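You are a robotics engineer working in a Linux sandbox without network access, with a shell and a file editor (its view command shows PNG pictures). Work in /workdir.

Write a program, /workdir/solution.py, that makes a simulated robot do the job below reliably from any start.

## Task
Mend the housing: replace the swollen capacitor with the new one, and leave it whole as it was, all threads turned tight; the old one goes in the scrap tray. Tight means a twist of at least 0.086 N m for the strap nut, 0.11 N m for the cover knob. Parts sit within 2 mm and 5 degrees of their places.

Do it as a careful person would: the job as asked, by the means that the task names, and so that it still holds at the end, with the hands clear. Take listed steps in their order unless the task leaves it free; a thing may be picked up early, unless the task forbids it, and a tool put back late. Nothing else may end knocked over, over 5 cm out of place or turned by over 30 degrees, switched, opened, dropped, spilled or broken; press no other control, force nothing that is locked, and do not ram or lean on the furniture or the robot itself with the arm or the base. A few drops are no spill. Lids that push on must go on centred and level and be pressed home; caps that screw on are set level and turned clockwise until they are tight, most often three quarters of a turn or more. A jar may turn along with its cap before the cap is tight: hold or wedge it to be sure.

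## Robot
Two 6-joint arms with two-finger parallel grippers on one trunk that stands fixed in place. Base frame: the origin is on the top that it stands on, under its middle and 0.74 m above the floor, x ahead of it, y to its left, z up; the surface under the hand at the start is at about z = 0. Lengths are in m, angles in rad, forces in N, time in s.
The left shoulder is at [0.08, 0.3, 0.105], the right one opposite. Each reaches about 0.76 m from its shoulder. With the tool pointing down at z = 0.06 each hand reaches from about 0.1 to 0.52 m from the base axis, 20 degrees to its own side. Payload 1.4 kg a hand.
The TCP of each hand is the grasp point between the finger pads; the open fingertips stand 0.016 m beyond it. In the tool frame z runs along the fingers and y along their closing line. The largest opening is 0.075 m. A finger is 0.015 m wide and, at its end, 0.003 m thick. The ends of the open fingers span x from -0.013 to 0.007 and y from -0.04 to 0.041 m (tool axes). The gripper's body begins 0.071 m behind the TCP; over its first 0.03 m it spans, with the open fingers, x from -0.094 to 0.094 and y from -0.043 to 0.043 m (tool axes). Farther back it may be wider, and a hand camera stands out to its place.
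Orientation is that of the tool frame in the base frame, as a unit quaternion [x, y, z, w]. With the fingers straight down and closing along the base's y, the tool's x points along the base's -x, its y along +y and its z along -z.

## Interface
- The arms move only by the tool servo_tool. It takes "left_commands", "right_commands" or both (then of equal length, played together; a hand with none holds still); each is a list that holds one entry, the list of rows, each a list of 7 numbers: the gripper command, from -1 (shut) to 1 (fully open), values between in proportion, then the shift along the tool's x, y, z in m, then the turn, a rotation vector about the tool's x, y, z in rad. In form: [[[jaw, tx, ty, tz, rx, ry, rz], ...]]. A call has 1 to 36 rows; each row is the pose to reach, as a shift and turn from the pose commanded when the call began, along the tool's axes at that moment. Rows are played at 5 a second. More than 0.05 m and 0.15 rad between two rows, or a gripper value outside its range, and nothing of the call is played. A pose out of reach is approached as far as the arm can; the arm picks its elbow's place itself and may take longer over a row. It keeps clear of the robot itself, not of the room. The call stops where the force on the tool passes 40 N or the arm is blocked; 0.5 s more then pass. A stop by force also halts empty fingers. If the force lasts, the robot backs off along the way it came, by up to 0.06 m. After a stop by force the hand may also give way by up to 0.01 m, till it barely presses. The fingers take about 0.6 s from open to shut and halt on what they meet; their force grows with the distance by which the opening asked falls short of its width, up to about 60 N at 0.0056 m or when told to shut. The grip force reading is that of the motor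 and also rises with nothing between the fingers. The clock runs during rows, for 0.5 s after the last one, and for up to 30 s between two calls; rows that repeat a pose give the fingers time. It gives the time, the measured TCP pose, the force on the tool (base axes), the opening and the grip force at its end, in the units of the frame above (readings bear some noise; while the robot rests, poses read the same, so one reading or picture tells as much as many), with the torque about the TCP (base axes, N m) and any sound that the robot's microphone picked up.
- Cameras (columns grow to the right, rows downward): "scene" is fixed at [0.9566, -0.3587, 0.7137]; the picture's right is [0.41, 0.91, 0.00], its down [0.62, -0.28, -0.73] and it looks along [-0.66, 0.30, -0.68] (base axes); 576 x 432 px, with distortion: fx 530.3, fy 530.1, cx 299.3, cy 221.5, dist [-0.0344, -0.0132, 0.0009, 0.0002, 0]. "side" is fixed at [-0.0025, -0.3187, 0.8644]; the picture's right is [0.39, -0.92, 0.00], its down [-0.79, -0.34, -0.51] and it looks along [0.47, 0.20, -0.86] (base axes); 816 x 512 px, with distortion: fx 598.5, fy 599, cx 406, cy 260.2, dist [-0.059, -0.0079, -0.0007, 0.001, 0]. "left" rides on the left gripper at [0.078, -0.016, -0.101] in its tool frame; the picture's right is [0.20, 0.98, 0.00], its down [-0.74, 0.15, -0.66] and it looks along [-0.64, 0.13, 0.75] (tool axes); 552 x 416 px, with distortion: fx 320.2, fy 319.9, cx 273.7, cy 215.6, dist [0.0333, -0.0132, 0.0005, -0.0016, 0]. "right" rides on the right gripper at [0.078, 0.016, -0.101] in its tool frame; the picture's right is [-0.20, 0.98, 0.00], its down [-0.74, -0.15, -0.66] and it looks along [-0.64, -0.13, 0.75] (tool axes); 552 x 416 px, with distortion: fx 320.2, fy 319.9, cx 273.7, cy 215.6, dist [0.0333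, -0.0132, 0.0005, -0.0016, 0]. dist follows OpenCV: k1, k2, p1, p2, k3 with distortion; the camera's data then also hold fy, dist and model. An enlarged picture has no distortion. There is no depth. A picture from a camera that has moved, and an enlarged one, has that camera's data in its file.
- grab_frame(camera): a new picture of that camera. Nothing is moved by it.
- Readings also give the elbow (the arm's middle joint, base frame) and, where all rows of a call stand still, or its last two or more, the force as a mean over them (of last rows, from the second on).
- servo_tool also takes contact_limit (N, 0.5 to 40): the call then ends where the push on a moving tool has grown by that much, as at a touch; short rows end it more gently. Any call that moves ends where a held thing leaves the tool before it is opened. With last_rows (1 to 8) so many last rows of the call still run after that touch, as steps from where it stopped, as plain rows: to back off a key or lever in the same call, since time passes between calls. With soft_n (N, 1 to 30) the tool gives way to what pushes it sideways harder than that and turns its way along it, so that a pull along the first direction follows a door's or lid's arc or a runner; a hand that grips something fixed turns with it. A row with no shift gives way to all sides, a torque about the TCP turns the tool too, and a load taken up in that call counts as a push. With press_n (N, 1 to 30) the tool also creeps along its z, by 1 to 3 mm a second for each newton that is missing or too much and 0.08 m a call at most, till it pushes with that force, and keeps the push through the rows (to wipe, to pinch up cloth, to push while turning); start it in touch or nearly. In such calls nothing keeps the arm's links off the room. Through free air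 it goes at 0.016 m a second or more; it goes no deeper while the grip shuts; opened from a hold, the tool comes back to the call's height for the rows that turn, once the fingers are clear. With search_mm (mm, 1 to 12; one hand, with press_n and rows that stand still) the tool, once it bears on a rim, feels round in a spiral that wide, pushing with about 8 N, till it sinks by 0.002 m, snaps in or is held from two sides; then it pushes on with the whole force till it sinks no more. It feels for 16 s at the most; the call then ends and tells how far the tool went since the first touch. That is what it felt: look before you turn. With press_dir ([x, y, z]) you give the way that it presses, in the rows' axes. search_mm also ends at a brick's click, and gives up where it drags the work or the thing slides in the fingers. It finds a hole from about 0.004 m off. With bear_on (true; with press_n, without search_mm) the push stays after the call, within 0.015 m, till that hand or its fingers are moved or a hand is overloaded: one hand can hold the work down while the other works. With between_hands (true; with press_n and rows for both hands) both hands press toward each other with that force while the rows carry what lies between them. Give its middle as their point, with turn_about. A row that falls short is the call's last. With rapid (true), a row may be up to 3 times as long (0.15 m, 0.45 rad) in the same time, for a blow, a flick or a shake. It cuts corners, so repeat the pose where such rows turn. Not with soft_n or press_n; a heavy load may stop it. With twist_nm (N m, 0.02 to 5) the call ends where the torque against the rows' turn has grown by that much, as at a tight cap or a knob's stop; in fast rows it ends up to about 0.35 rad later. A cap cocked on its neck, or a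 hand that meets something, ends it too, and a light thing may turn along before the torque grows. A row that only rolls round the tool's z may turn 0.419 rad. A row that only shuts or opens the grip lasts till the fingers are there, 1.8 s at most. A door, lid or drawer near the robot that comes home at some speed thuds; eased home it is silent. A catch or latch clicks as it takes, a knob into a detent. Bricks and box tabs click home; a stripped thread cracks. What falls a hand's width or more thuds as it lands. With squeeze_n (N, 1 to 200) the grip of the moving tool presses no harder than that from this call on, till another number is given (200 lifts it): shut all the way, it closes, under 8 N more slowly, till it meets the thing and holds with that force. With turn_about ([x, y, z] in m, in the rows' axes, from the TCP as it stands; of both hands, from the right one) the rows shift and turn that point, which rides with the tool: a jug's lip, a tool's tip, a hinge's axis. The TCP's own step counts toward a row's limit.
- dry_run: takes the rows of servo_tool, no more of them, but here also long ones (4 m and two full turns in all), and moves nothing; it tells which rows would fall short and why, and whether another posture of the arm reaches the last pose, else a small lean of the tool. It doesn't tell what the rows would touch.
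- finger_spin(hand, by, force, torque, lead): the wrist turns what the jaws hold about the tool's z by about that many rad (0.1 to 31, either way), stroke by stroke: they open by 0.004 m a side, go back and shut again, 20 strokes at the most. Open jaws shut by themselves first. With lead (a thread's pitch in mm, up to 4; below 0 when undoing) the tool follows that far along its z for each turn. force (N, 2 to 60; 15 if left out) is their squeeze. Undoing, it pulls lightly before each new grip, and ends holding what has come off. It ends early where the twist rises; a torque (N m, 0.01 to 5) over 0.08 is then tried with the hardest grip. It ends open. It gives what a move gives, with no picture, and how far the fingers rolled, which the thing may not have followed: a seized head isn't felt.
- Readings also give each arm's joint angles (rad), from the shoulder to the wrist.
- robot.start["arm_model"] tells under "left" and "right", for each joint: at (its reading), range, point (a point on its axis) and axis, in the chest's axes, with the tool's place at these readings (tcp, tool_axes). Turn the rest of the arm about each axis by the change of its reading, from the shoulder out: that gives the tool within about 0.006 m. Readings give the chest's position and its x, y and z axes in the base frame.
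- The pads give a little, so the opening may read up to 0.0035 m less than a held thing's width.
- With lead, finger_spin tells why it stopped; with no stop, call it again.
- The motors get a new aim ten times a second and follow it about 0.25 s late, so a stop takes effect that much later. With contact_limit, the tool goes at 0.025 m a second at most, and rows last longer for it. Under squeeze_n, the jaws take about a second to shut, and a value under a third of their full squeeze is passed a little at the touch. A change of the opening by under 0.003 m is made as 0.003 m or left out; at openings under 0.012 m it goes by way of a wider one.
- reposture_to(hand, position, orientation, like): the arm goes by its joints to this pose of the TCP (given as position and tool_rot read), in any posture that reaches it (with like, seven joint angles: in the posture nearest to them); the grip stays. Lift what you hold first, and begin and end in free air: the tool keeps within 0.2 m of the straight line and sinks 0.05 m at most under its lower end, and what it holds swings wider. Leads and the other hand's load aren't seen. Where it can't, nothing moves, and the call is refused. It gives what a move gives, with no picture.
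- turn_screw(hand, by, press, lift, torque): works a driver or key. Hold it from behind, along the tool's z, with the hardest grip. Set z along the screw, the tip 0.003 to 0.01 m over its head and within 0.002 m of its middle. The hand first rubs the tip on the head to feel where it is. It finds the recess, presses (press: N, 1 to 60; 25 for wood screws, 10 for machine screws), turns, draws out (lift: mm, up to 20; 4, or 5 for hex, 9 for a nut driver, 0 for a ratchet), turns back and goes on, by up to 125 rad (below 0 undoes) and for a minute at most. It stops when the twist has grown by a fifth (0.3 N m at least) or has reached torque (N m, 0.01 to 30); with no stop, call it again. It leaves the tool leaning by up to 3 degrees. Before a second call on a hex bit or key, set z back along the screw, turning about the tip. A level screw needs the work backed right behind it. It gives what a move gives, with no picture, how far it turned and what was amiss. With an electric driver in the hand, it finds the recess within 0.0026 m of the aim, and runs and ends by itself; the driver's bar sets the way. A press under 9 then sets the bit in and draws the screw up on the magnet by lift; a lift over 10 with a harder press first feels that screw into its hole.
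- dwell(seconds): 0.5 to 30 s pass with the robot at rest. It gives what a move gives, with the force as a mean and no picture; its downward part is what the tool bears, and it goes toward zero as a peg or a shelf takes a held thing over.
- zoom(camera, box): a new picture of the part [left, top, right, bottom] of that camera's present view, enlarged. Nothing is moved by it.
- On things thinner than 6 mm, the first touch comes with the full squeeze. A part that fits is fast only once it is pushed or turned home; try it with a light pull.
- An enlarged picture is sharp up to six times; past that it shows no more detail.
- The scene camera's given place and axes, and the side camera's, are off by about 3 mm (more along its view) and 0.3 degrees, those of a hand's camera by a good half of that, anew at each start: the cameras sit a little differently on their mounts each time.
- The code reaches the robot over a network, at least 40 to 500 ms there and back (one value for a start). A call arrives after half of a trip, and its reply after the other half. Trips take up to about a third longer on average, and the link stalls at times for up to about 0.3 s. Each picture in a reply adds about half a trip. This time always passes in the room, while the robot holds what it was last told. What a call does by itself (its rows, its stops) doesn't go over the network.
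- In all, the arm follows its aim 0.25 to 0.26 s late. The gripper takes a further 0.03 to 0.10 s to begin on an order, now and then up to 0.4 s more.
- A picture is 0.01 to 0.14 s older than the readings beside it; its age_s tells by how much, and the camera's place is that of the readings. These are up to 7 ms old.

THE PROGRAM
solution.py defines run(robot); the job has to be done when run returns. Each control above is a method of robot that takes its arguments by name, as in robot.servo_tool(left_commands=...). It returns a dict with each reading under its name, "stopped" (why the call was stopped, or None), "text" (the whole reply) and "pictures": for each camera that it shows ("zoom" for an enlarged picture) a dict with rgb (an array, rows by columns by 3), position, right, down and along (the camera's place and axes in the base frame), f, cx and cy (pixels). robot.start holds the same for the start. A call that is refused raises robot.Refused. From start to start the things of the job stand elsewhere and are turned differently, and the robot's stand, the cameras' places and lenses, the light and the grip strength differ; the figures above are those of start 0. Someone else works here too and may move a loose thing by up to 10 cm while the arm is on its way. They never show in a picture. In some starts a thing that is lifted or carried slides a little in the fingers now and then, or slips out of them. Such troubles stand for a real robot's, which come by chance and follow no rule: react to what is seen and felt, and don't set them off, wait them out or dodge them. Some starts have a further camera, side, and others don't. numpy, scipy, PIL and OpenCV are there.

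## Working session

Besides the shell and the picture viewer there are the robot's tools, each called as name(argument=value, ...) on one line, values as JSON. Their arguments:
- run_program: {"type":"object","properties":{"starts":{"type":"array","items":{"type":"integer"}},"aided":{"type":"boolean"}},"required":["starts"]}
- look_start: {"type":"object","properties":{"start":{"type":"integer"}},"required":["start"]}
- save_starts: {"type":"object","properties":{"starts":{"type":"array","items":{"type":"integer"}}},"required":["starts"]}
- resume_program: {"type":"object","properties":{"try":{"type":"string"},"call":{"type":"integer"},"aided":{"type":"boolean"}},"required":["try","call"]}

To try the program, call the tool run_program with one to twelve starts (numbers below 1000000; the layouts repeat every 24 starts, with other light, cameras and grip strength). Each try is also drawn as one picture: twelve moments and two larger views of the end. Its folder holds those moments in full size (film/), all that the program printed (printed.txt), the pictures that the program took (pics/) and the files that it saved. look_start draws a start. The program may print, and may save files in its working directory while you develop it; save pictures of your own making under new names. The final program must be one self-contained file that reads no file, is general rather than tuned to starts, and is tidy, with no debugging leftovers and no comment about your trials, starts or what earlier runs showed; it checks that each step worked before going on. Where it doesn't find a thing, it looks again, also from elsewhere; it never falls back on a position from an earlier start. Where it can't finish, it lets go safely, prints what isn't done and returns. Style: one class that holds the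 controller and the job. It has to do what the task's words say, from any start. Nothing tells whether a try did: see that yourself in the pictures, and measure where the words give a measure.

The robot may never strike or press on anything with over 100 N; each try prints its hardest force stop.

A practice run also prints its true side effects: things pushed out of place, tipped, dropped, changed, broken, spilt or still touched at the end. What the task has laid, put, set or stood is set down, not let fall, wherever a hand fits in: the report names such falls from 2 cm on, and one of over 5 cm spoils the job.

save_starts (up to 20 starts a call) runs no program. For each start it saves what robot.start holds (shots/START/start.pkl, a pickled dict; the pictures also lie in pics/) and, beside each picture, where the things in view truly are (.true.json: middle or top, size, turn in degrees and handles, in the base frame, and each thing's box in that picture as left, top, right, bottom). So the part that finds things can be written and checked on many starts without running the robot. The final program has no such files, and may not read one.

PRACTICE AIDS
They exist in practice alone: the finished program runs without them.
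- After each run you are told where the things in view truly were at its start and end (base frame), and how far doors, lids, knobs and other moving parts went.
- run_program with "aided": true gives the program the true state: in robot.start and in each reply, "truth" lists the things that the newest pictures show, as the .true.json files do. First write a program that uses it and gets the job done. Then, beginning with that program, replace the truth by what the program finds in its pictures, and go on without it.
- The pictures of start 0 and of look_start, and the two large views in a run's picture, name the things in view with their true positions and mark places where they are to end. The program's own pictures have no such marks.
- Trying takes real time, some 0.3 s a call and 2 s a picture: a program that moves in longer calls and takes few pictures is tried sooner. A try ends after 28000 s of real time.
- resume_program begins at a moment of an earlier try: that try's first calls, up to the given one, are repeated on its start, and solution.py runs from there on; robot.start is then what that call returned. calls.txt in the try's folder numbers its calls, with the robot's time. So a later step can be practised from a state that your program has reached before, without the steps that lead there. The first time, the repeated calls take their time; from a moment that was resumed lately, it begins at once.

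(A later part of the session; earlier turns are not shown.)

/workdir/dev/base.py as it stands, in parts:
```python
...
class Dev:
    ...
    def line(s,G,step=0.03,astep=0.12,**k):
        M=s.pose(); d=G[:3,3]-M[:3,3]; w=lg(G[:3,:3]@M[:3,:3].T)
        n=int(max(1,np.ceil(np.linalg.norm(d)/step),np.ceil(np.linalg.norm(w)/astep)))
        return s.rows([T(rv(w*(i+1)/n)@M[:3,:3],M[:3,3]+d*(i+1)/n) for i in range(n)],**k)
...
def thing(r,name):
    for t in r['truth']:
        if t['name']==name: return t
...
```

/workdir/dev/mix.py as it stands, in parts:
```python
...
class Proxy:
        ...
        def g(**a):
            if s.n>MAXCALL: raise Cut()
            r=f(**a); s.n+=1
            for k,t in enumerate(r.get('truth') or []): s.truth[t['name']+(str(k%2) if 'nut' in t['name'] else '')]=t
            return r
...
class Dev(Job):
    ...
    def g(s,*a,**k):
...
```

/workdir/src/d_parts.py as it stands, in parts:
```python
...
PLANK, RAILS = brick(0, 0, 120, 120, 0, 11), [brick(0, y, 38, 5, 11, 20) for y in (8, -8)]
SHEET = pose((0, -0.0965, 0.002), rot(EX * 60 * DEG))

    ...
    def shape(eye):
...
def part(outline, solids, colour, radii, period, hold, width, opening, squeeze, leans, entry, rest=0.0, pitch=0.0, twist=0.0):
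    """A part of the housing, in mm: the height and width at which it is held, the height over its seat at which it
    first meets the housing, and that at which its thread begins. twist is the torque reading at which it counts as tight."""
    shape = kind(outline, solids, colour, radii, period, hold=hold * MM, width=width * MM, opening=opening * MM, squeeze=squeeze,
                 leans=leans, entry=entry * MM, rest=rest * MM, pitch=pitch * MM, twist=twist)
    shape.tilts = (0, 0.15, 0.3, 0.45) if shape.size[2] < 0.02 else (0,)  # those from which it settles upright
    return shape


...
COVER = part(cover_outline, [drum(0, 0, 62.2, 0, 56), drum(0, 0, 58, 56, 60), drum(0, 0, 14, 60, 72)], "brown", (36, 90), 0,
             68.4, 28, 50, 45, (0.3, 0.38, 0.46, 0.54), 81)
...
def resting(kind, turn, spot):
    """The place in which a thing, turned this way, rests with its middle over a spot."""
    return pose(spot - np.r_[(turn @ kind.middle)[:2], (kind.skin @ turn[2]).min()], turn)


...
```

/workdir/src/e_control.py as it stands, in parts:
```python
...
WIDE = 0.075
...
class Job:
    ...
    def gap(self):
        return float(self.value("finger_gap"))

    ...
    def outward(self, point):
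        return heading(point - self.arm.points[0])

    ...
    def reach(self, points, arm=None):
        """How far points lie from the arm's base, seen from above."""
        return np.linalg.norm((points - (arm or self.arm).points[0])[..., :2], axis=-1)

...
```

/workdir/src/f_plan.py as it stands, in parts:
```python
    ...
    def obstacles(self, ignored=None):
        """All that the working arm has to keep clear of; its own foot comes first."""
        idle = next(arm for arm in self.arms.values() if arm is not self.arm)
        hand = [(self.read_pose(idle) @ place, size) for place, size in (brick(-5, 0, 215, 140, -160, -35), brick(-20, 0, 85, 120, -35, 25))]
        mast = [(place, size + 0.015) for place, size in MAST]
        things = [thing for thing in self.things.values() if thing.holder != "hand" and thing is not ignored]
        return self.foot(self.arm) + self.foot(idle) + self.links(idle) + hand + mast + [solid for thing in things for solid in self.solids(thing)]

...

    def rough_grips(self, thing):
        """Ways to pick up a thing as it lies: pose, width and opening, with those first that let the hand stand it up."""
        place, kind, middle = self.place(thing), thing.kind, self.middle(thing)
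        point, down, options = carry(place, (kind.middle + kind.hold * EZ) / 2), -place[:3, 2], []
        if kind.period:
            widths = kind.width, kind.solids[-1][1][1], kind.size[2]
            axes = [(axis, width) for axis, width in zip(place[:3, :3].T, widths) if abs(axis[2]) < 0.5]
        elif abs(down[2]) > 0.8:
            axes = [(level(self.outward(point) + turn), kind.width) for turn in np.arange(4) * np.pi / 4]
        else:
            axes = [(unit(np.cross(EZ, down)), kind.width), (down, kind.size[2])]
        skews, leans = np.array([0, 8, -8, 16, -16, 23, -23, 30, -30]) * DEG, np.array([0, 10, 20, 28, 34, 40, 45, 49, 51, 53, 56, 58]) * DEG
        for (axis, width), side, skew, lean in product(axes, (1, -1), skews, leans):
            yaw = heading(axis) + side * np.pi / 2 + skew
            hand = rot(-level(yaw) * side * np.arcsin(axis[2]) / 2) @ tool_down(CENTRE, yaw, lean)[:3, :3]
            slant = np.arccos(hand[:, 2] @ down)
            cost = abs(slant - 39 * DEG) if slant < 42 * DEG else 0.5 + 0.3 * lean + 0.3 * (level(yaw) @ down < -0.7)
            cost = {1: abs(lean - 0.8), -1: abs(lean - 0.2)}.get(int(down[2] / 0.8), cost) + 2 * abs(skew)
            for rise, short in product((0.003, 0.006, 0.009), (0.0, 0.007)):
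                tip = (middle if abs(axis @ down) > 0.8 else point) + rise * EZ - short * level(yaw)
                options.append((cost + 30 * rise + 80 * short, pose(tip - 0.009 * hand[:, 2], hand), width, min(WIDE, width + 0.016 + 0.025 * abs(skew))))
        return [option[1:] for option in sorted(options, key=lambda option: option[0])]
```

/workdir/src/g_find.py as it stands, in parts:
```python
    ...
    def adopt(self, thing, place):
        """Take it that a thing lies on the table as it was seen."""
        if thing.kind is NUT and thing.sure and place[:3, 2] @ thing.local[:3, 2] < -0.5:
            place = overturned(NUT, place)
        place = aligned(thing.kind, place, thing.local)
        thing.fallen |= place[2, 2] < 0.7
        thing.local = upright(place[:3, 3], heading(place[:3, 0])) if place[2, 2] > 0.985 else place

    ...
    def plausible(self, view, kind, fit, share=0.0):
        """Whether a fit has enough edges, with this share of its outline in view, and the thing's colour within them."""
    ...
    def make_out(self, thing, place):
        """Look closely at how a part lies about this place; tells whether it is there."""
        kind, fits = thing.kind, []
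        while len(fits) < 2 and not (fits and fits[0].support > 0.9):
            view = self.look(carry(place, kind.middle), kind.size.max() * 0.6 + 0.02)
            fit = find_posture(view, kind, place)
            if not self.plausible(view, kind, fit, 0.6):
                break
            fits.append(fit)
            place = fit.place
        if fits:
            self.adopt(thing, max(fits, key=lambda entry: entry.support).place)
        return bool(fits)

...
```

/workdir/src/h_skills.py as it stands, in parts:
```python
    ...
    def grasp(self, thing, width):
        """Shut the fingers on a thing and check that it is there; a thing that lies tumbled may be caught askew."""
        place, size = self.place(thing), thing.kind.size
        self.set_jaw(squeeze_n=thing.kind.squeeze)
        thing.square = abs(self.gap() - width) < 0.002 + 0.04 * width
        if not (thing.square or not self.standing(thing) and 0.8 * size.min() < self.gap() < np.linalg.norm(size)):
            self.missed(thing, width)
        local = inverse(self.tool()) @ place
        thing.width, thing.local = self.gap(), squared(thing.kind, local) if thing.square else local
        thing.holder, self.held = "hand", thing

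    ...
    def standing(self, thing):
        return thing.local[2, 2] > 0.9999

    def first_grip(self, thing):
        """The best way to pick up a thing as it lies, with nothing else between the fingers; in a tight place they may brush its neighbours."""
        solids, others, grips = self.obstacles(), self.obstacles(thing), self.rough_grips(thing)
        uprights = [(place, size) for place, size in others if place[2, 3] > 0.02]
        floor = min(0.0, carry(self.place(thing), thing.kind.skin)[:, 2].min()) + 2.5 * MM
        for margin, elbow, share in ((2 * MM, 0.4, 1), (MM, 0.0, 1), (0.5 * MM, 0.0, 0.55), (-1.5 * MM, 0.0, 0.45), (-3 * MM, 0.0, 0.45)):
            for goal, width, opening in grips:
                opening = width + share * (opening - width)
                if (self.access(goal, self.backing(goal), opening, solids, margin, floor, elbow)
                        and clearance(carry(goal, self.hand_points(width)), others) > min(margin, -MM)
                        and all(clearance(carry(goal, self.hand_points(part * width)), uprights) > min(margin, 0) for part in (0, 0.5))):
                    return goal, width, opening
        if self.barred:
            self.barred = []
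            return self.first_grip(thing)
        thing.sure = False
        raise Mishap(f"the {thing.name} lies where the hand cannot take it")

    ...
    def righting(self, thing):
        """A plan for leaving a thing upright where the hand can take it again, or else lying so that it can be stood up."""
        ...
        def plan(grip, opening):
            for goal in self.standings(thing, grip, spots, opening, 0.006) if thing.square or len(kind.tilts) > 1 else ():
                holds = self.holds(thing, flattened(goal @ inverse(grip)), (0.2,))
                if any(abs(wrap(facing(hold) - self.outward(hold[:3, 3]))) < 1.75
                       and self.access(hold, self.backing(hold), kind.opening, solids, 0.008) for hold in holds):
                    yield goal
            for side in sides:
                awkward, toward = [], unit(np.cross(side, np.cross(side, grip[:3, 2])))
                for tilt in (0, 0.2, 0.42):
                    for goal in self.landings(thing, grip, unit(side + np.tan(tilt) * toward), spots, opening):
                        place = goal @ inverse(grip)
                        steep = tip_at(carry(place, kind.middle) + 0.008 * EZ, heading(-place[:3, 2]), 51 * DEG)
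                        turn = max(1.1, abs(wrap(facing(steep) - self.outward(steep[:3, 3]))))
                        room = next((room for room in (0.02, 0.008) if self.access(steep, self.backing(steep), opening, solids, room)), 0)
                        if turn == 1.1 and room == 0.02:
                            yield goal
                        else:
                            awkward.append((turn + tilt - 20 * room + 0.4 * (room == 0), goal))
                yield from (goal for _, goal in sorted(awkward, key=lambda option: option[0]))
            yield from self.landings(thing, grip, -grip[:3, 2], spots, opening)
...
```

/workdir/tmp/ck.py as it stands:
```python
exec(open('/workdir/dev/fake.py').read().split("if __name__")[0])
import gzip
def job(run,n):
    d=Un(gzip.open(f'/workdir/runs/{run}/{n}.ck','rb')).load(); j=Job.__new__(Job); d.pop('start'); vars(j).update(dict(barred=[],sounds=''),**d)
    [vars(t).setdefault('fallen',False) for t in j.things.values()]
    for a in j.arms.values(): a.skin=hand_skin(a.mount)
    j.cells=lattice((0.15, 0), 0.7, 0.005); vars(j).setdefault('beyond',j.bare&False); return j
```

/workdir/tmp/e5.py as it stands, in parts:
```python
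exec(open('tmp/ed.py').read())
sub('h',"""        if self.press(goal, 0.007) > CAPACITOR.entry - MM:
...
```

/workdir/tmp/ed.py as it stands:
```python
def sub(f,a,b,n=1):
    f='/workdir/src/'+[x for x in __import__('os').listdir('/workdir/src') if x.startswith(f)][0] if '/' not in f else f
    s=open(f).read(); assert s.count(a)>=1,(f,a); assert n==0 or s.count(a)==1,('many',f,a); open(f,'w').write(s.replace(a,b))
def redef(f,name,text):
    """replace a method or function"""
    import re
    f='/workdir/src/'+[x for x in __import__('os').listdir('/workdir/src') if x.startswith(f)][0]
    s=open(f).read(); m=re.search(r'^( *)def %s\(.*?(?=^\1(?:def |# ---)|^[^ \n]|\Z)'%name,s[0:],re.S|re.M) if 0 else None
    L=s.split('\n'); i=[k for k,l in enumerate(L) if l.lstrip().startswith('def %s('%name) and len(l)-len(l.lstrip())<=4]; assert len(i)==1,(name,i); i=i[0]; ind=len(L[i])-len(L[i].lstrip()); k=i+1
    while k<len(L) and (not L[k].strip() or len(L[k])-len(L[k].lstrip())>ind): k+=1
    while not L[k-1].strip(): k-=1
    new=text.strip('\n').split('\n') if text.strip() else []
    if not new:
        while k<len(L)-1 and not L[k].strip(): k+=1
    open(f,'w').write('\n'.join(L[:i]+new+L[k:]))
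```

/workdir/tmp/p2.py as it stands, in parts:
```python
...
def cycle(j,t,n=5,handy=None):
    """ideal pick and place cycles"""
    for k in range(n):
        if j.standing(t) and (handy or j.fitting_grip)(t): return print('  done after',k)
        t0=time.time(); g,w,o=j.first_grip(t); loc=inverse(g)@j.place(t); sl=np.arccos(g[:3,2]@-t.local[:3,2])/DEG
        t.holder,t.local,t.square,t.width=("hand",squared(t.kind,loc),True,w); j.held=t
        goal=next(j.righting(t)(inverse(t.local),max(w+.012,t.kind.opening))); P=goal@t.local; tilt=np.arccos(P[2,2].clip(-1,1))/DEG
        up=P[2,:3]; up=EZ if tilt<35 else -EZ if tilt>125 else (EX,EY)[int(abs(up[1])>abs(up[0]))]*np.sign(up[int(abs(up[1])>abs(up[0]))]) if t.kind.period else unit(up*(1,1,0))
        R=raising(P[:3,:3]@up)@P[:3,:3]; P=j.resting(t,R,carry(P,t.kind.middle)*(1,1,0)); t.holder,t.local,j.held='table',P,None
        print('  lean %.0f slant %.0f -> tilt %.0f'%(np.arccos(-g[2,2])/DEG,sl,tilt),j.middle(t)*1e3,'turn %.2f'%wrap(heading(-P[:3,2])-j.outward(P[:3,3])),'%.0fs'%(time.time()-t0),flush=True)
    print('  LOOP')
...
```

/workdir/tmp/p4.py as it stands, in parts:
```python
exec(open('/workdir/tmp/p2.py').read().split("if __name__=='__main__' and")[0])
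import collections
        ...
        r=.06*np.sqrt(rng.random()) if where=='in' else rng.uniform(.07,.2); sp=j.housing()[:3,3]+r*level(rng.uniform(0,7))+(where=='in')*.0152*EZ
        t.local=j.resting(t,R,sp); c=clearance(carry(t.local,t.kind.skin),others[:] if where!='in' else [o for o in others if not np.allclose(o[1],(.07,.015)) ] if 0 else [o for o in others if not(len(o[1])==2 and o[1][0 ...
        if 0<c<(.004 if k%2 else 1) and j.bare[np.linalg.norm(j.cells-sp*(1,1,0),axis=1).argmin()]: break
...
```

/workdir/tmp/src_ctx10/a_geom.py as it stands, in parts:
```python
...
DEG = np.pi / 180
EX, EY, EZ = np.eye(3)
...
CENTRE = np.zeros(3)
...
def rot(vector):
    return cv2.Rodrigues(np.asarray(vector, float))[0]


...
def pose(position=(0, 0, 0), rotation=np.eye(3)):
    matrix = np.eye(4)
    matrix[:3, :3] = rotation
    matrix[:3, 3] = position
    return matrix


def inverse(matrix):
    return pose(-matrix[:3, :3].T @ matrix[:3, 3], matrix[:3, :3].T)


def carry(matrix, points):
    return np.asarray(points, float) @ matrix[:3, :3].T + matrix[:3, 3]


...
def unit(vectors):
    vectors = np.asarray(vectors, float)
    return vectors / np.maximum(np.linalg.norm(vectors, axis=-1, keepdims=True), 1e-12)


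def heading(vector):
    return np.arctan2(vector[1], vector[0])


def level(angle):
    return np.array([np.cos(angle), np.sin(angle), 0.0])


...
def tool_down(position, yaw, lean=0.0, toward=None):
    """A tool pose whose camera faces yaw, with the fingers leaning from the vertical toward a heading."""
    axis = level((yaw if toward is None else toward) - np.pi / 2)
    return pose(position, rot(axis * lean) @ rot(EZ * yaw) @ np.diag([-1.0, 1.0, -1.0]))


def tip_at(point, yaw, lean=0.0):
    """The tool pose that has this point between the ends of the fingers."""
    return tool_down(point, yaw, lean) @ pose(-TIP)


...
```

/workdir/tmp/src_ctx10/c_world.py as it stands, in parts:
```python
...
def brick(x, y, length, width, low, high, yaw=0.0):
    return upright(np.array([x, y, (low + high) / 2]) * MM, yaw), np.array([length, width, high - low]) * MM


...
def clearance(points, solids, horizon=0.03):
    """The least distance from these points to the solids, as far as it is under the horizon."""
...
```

```bash
cd /workdir; python3 - <<'E'
exec(open('tmp/ed.py').read())
sub('g',"if not self.plausible(view, kind, fit, 0.6):\n                break","if not self.plausible(view, kind, fit, 0.5 if kind is COVER else 0.6):\n                break")
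sub('g',"if place[2, 2] > 0.985 else place","if place[2, 2] > (0.997 if thing.kind is COVER else 0.985) else place")
sub('d','''SHEET = pose(''','''CUP = [brick(*level(turn)[:2] * 61, 3.5, 17, 0, 58, turn) for turn in np.arange(24) * np.pi / 12]  # the cover's wall
SHEET = pose(''')
sub('d','''    shape.tilts = (0, 0.15, 0.3, 0.45) if shape.size[2] < 0.02 else (0,)  # those from which it settles upright
''','''    shape.tilts = (0, 0.15, 0.3, 0.45) if shape.size[2] < 0.02 else (0,)  # those from which it settles upright
    shape.waist = shape.hold * EZ if shape.size[2] > 0.05 else (shape.middle + shape.hold * EZ) / 2  # where it is taken when tumbled
''')
redef('f','rough_grips','''
    def pinches(self, thing):
        """The lines along which the fingers may close on a thing as it lies: point, direction and width."""
        place, kind = self.place(thing), thing.kind
        waist, middle, down = carry(place, kind.waist), self.middle(thing), -place[:3, 2]
        around = [level(self.outward(middle) + turn) for turn in np.arange(8) * np.pi / 4]
        if kind.period:
            lines = zip((waist, waist, middle), place[:3, :3].T, (kind.width, kind.solids[-1][1][1], kind.size[2]))
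            return [line for line in lines if abs(line[1][2]) < 0.5]
        if kind is COVER and down[2] > 0.8:
            return [(carry(place, 0.008 * EZ) + 0.061 * unit(axis - axis @ down * down), axis, 0.004) for axis in around]
        if abs(down[2]) > 0.8:
            return [(waist, axis, kind.width) for axis in around[:4]]
        return [(waist, unit(np.cross(EZ, down)), kind.width), (middle, down, kind.size[2])][:1 if kind is COVER else 2]

    def rough_grips(self, thing):
        """Ways to pick up a thing as it lies: pose, width and opening, with those first that let the hand stand it up."""
        down, options = -self.place(thing)[:3, 2], []
        skews, leans = np.array([0, 8, -8, 16, -16, 23, -23, 30, -30]) * DEG, np.array([0, 10, 20, 28, 34, 40, 45, 49, 51, 53, 56, 58]) * DEG
        if down[2] > 0.8:
            skews, leans = skews[:1], np.r_[leans, -leans[4:7]]
        for (point, axis, width), side, skew, lean in product(self.pinches(thing), (1, -1), skews, leans):
            yaw = heading(axis) + side * np.pi / 2 + skew
            hand = rot(-level(yaw) * side * np.arcsin(axis[2]) / 2) @ tool_down(CENTRE, yaw, lean)[:3, :3]
            slant = np.arccos(hand[:, 2] @ down)
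            cost = abs(slant - 39 * DEG) if slant < 42 * DEG else 0.5 + 0.3 * lean + 0.3 * (level(yaw) @ down < -0.7)
            cost = {1: abs(slant - 134 * DEG), -1: abs(lean - 0.2)}.get(int(down[2] / 0.8), cost) + 2 * abs(skew)
            for rise, short in product((0.003, 0.006, 0.009), (0.0, 0.007)):
                goal = pose(point + rise * EZ - short * level(yaw) - 0.009 * hand[:, 2], hand)
                options.append((cost + 30 * rise + 80 * short, goal, width, min(WIDE, width + 0.016 + 0.025 * abs(skew))))
        return [option[1:] for option in sorted(options, key=lambda option: option[0])]
''')
sub('h','''        solids, others, grips = self.obstacles(), self.obstacles(thing), self.rough_grips(thing)
''','''        others, grips = self.obstacles(thing), self.rough_grips(thing)
        hollow = thing.kind is COVER and thing.local[2, 2] < -0.8
        solids = others + ([(thing.local @ place, size) for place, size in CUP] if hollow else self.solids(thing))
''')
sub('h','''steep = tip_at(carry(place, kind.middle) + 0.008 * EZ''','''steep = tip_at(carry(place, kind.waist) + 0.008 * EZ''')
sub('h',"for tilt in (0, 0.2, 0.42):","for tilt in (0, -0.2) if kind is COVER else (0, 0.2, 0.42):")
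sub('h','''        if not (thing.square or not self.standing(thing) and 0.8 * size.min() < self.gap() < np.linalg.norm(size)):''','''        if not (thing.square or not self.standing(thing) and min(0.8 * size.min(), 0.7 * width) < self.gap() < np.linalg.norm(size)):''')
sub('/workdir/tmp/p2.py',"j.resting(t,R","resting(t.kind,R"); sub('/workdir/tmp/p4.py',"j.resting(t,R","resting(t.kind,R")
sub('/workdir/tmp/p2.py',"%(np.arccos(-g[2,2])/DEG,sl,tilt)","%(np.arccos(-g[2,2])/DEG*np.sign(g[2,0]),sl,tilt),'land lean %.0f'%(np.arccos(-goal[2,2])/DEG*np.sign(goal[2,0]))")
sub('/workdir/tmp/p2.py',"goal=next(j.righting(t)(inverse(t.local),max(w+.012,t.kind.opening)));","goal=next(j.righting(t)(inverse(t.local),max(w+.012,t.kind.opening)),None)\n        if goal is None: return print('  NO LANDING lean %.0f'%(np.arccos(-g[2,2])/DEG*np.sign(g[2,0])))\n        pass;")
E
cat > tmp/p8.py <<'E'
exec(open('/workdir/tmp/p2.py').read().split("if __name__=='__main__' and")[0])
rng=np.random.default_rng(int(sys.argv[1])); name=sys.argv[2]
for k in range(int(sys.argv[3])):
    run=rng.choice(['041_start121','041_start122','041_start124','041_start125','041_start126','041_start127','041_start128','042_start11','041_start99']); j=job(run,7); t=j.things[name]; t.holder='table'; t.sure=True
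    others=j.obstacles(t); tilt=rng.choice(eval(sys.argv[4])); was=j.middle(t)*(1,1,0)
    for tries in range(9999):
        R=rot(EZ*rng.uniform(0,7))@rot(EX*tilt*DEG); sp=was+rng.uniform(0,.13)*level(rng.uniform(0,7))
        t.local=resting(t.kind,R,sp)
        if clearance(carry(t.local,t.kind.skin),others)>0 and j.bare[np.linalg.norm(j.cells-sp,axis=1).argmin()]: break
    print(run,'tilt',tilt,'r %.0f'%(j.reach(sp)*1e3),flush=True)
    try: cycle(j,t,5)
    except Mishap as e: print('  FAIL',e)
E
timeout 400 python3 tmp/p8.py 1 cover 6 "[180,165]" > tmp/o1.txt 2>&1 & timeout 400 python3 tmp/p8.py 2 cover 7 "[90,90,15]" > tmp/o2.txt 2>&1; wait; cat tmp/o1.txt tmp/o2.txt | sed -e 's/  */ /g'
```

```text
041_start126 tilt 165 r 233
 lean -49 slant 134 -> tilt 90 land lean 44 [ 285. -290. 62.2] turn -1.39 1s
 lean 0 slant 90 -> tilt 90 land lean 11 [ 550. -230. 62.09] turn 1.03 5s
 lean -51 slant 39 -> tilt 0 land lean 39 [ 285. -290. 36.] turn 0.23 0s
 done after 3
041_start124 tilt 180 r 363
 lean -45 slant 135 -> tilt 79 land lean 56 [550. 235. 62.12] turn 1.73 3s
 FAIL the cover lies where the hand cannot take it
042_start11 tilt 165 r 144
 lean -58 slant 135 -> tilt 79 land lean 56 [520. 285. 62.2] turn 1.87 3s
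 FAIL the cover lies where the hand cannot take it
041_start122 tilt 180 r 464
 lean -45 slant 135 -> tilt 79 land lean 56 [ 545. -180. 62.19] turn 1.73 4s
 FAIL the cover lies where the hand cannot take it
041_start128 tilt 165 r 426
 lean -34 slant 133 -> tilt 90 land lean 43 [360. -65. 62.15] turn -1.63 1s
 lean -45 slant 52 -> tilt 90 land lean -38 [340. -5. 62.2] turn -0.53 8s
 lean -51 slant 39 -> tilt 0 land lean 39 [325. -35. 36.] turn 2.53 0s
 done after 3
041_start128 tilt 165 r 452
 lean -34 slant 133 -> tilt 90 land lean 43 [330. -65. 62.15] turn 1.59 1s
 lean -58 slant 39 -> tilt 0 land lean 39 [325. -35. 36.] turn 2.18 7s
 done after 2
042_start11 tilt 90 r 212
 lean -58 slant 39 -> tilt 0 land lean 39 [235. 130. 36.] turn -3.06 6s
 done after 1
042_start11 tilt 90 r 221
 lean -51 slant 39 -> tilt 0 land lean 39 [235. 130. 36.] turn -2.64 0s
 done after 1
041_start124 tilt 90 r 449
 lean -51 slant 39 -> tilt 0 land lean 39 [420. 280. 36.] turn 0.09 0s
 done after 1
041_start99 tilt 90 r 389
 lean -10 slant 100 -> tilt 90 land lean -10 [355. 90. 62.06] turn 1.01 10s
 lean -51 slant 39 -> tilt 0 land lean 39 [325. 85. 36.] turn 0.29 0s
 done after 2
041_start128 tilt 90 r 441
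 FAIL the cover lies where the hand cannot take it
041_start126 tilt 15 r 139
 lean -10 slant 6 -> tilt 0 land lean 6 [ 285. -290. 36.] turn 0.79 0s
 done after 1
041_start127 tilt 90 r 401
 lean -51 slant 39 -> tilt 0 land lean 39 [ 355. -100. 36.] turn -1.71 0s
 done after 1
```

```bash
cd /workdir; wc -l src/*.py dev/*.py; cat mk.sh; ls | head -50; ls tries 2>/dev/null | tail -5
```

```text
   165 src/a_geom.py
   323 src/b_vision.py
   111 src/c_world.py
   296 src/d_parts.py
   306 src/e_control.py
   246 src/f_plan.py
   278 src/g_find.py
   601 src/h_skills.py
    80 dev/base.py
    19 dev/edge.py
    23 dev/exp1.py
    20 dev/exp10.py
    17 dev/exp11.py
    13 dev/exp12.py
    29 dev/exp13.py
    25 dev/exp14.py
    18 dev/exp15.py
    11 dev/exp16.py
    22 dev/exp17.py
    21 dev/exp18.py
    22 dev/exp2.py
     8 dev/exp3.py
    20 dev/exp4.py
    10 dev/exp5.py
    41 dev/exp6.py
    26 dev/exp6b.py
    40 dev/exp7.py
    26 dev/exp8.py
    11 dev/exp9.py
   109 dev/fake.py
   119 dev/mix.py
    90 dev/off.py
    25 dev/vis.py
  3171 total
#!/bin/bash
# mk.sh dev files... -> solution.py
cd /workdir; cat src/[a-z]_*.py "$@" > solution.py; python3 -m py_compile solution.py && echo ok
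__pycache__
dev
mk.sh
pics
runs
shots
solution.py
src
start0
tmp
```

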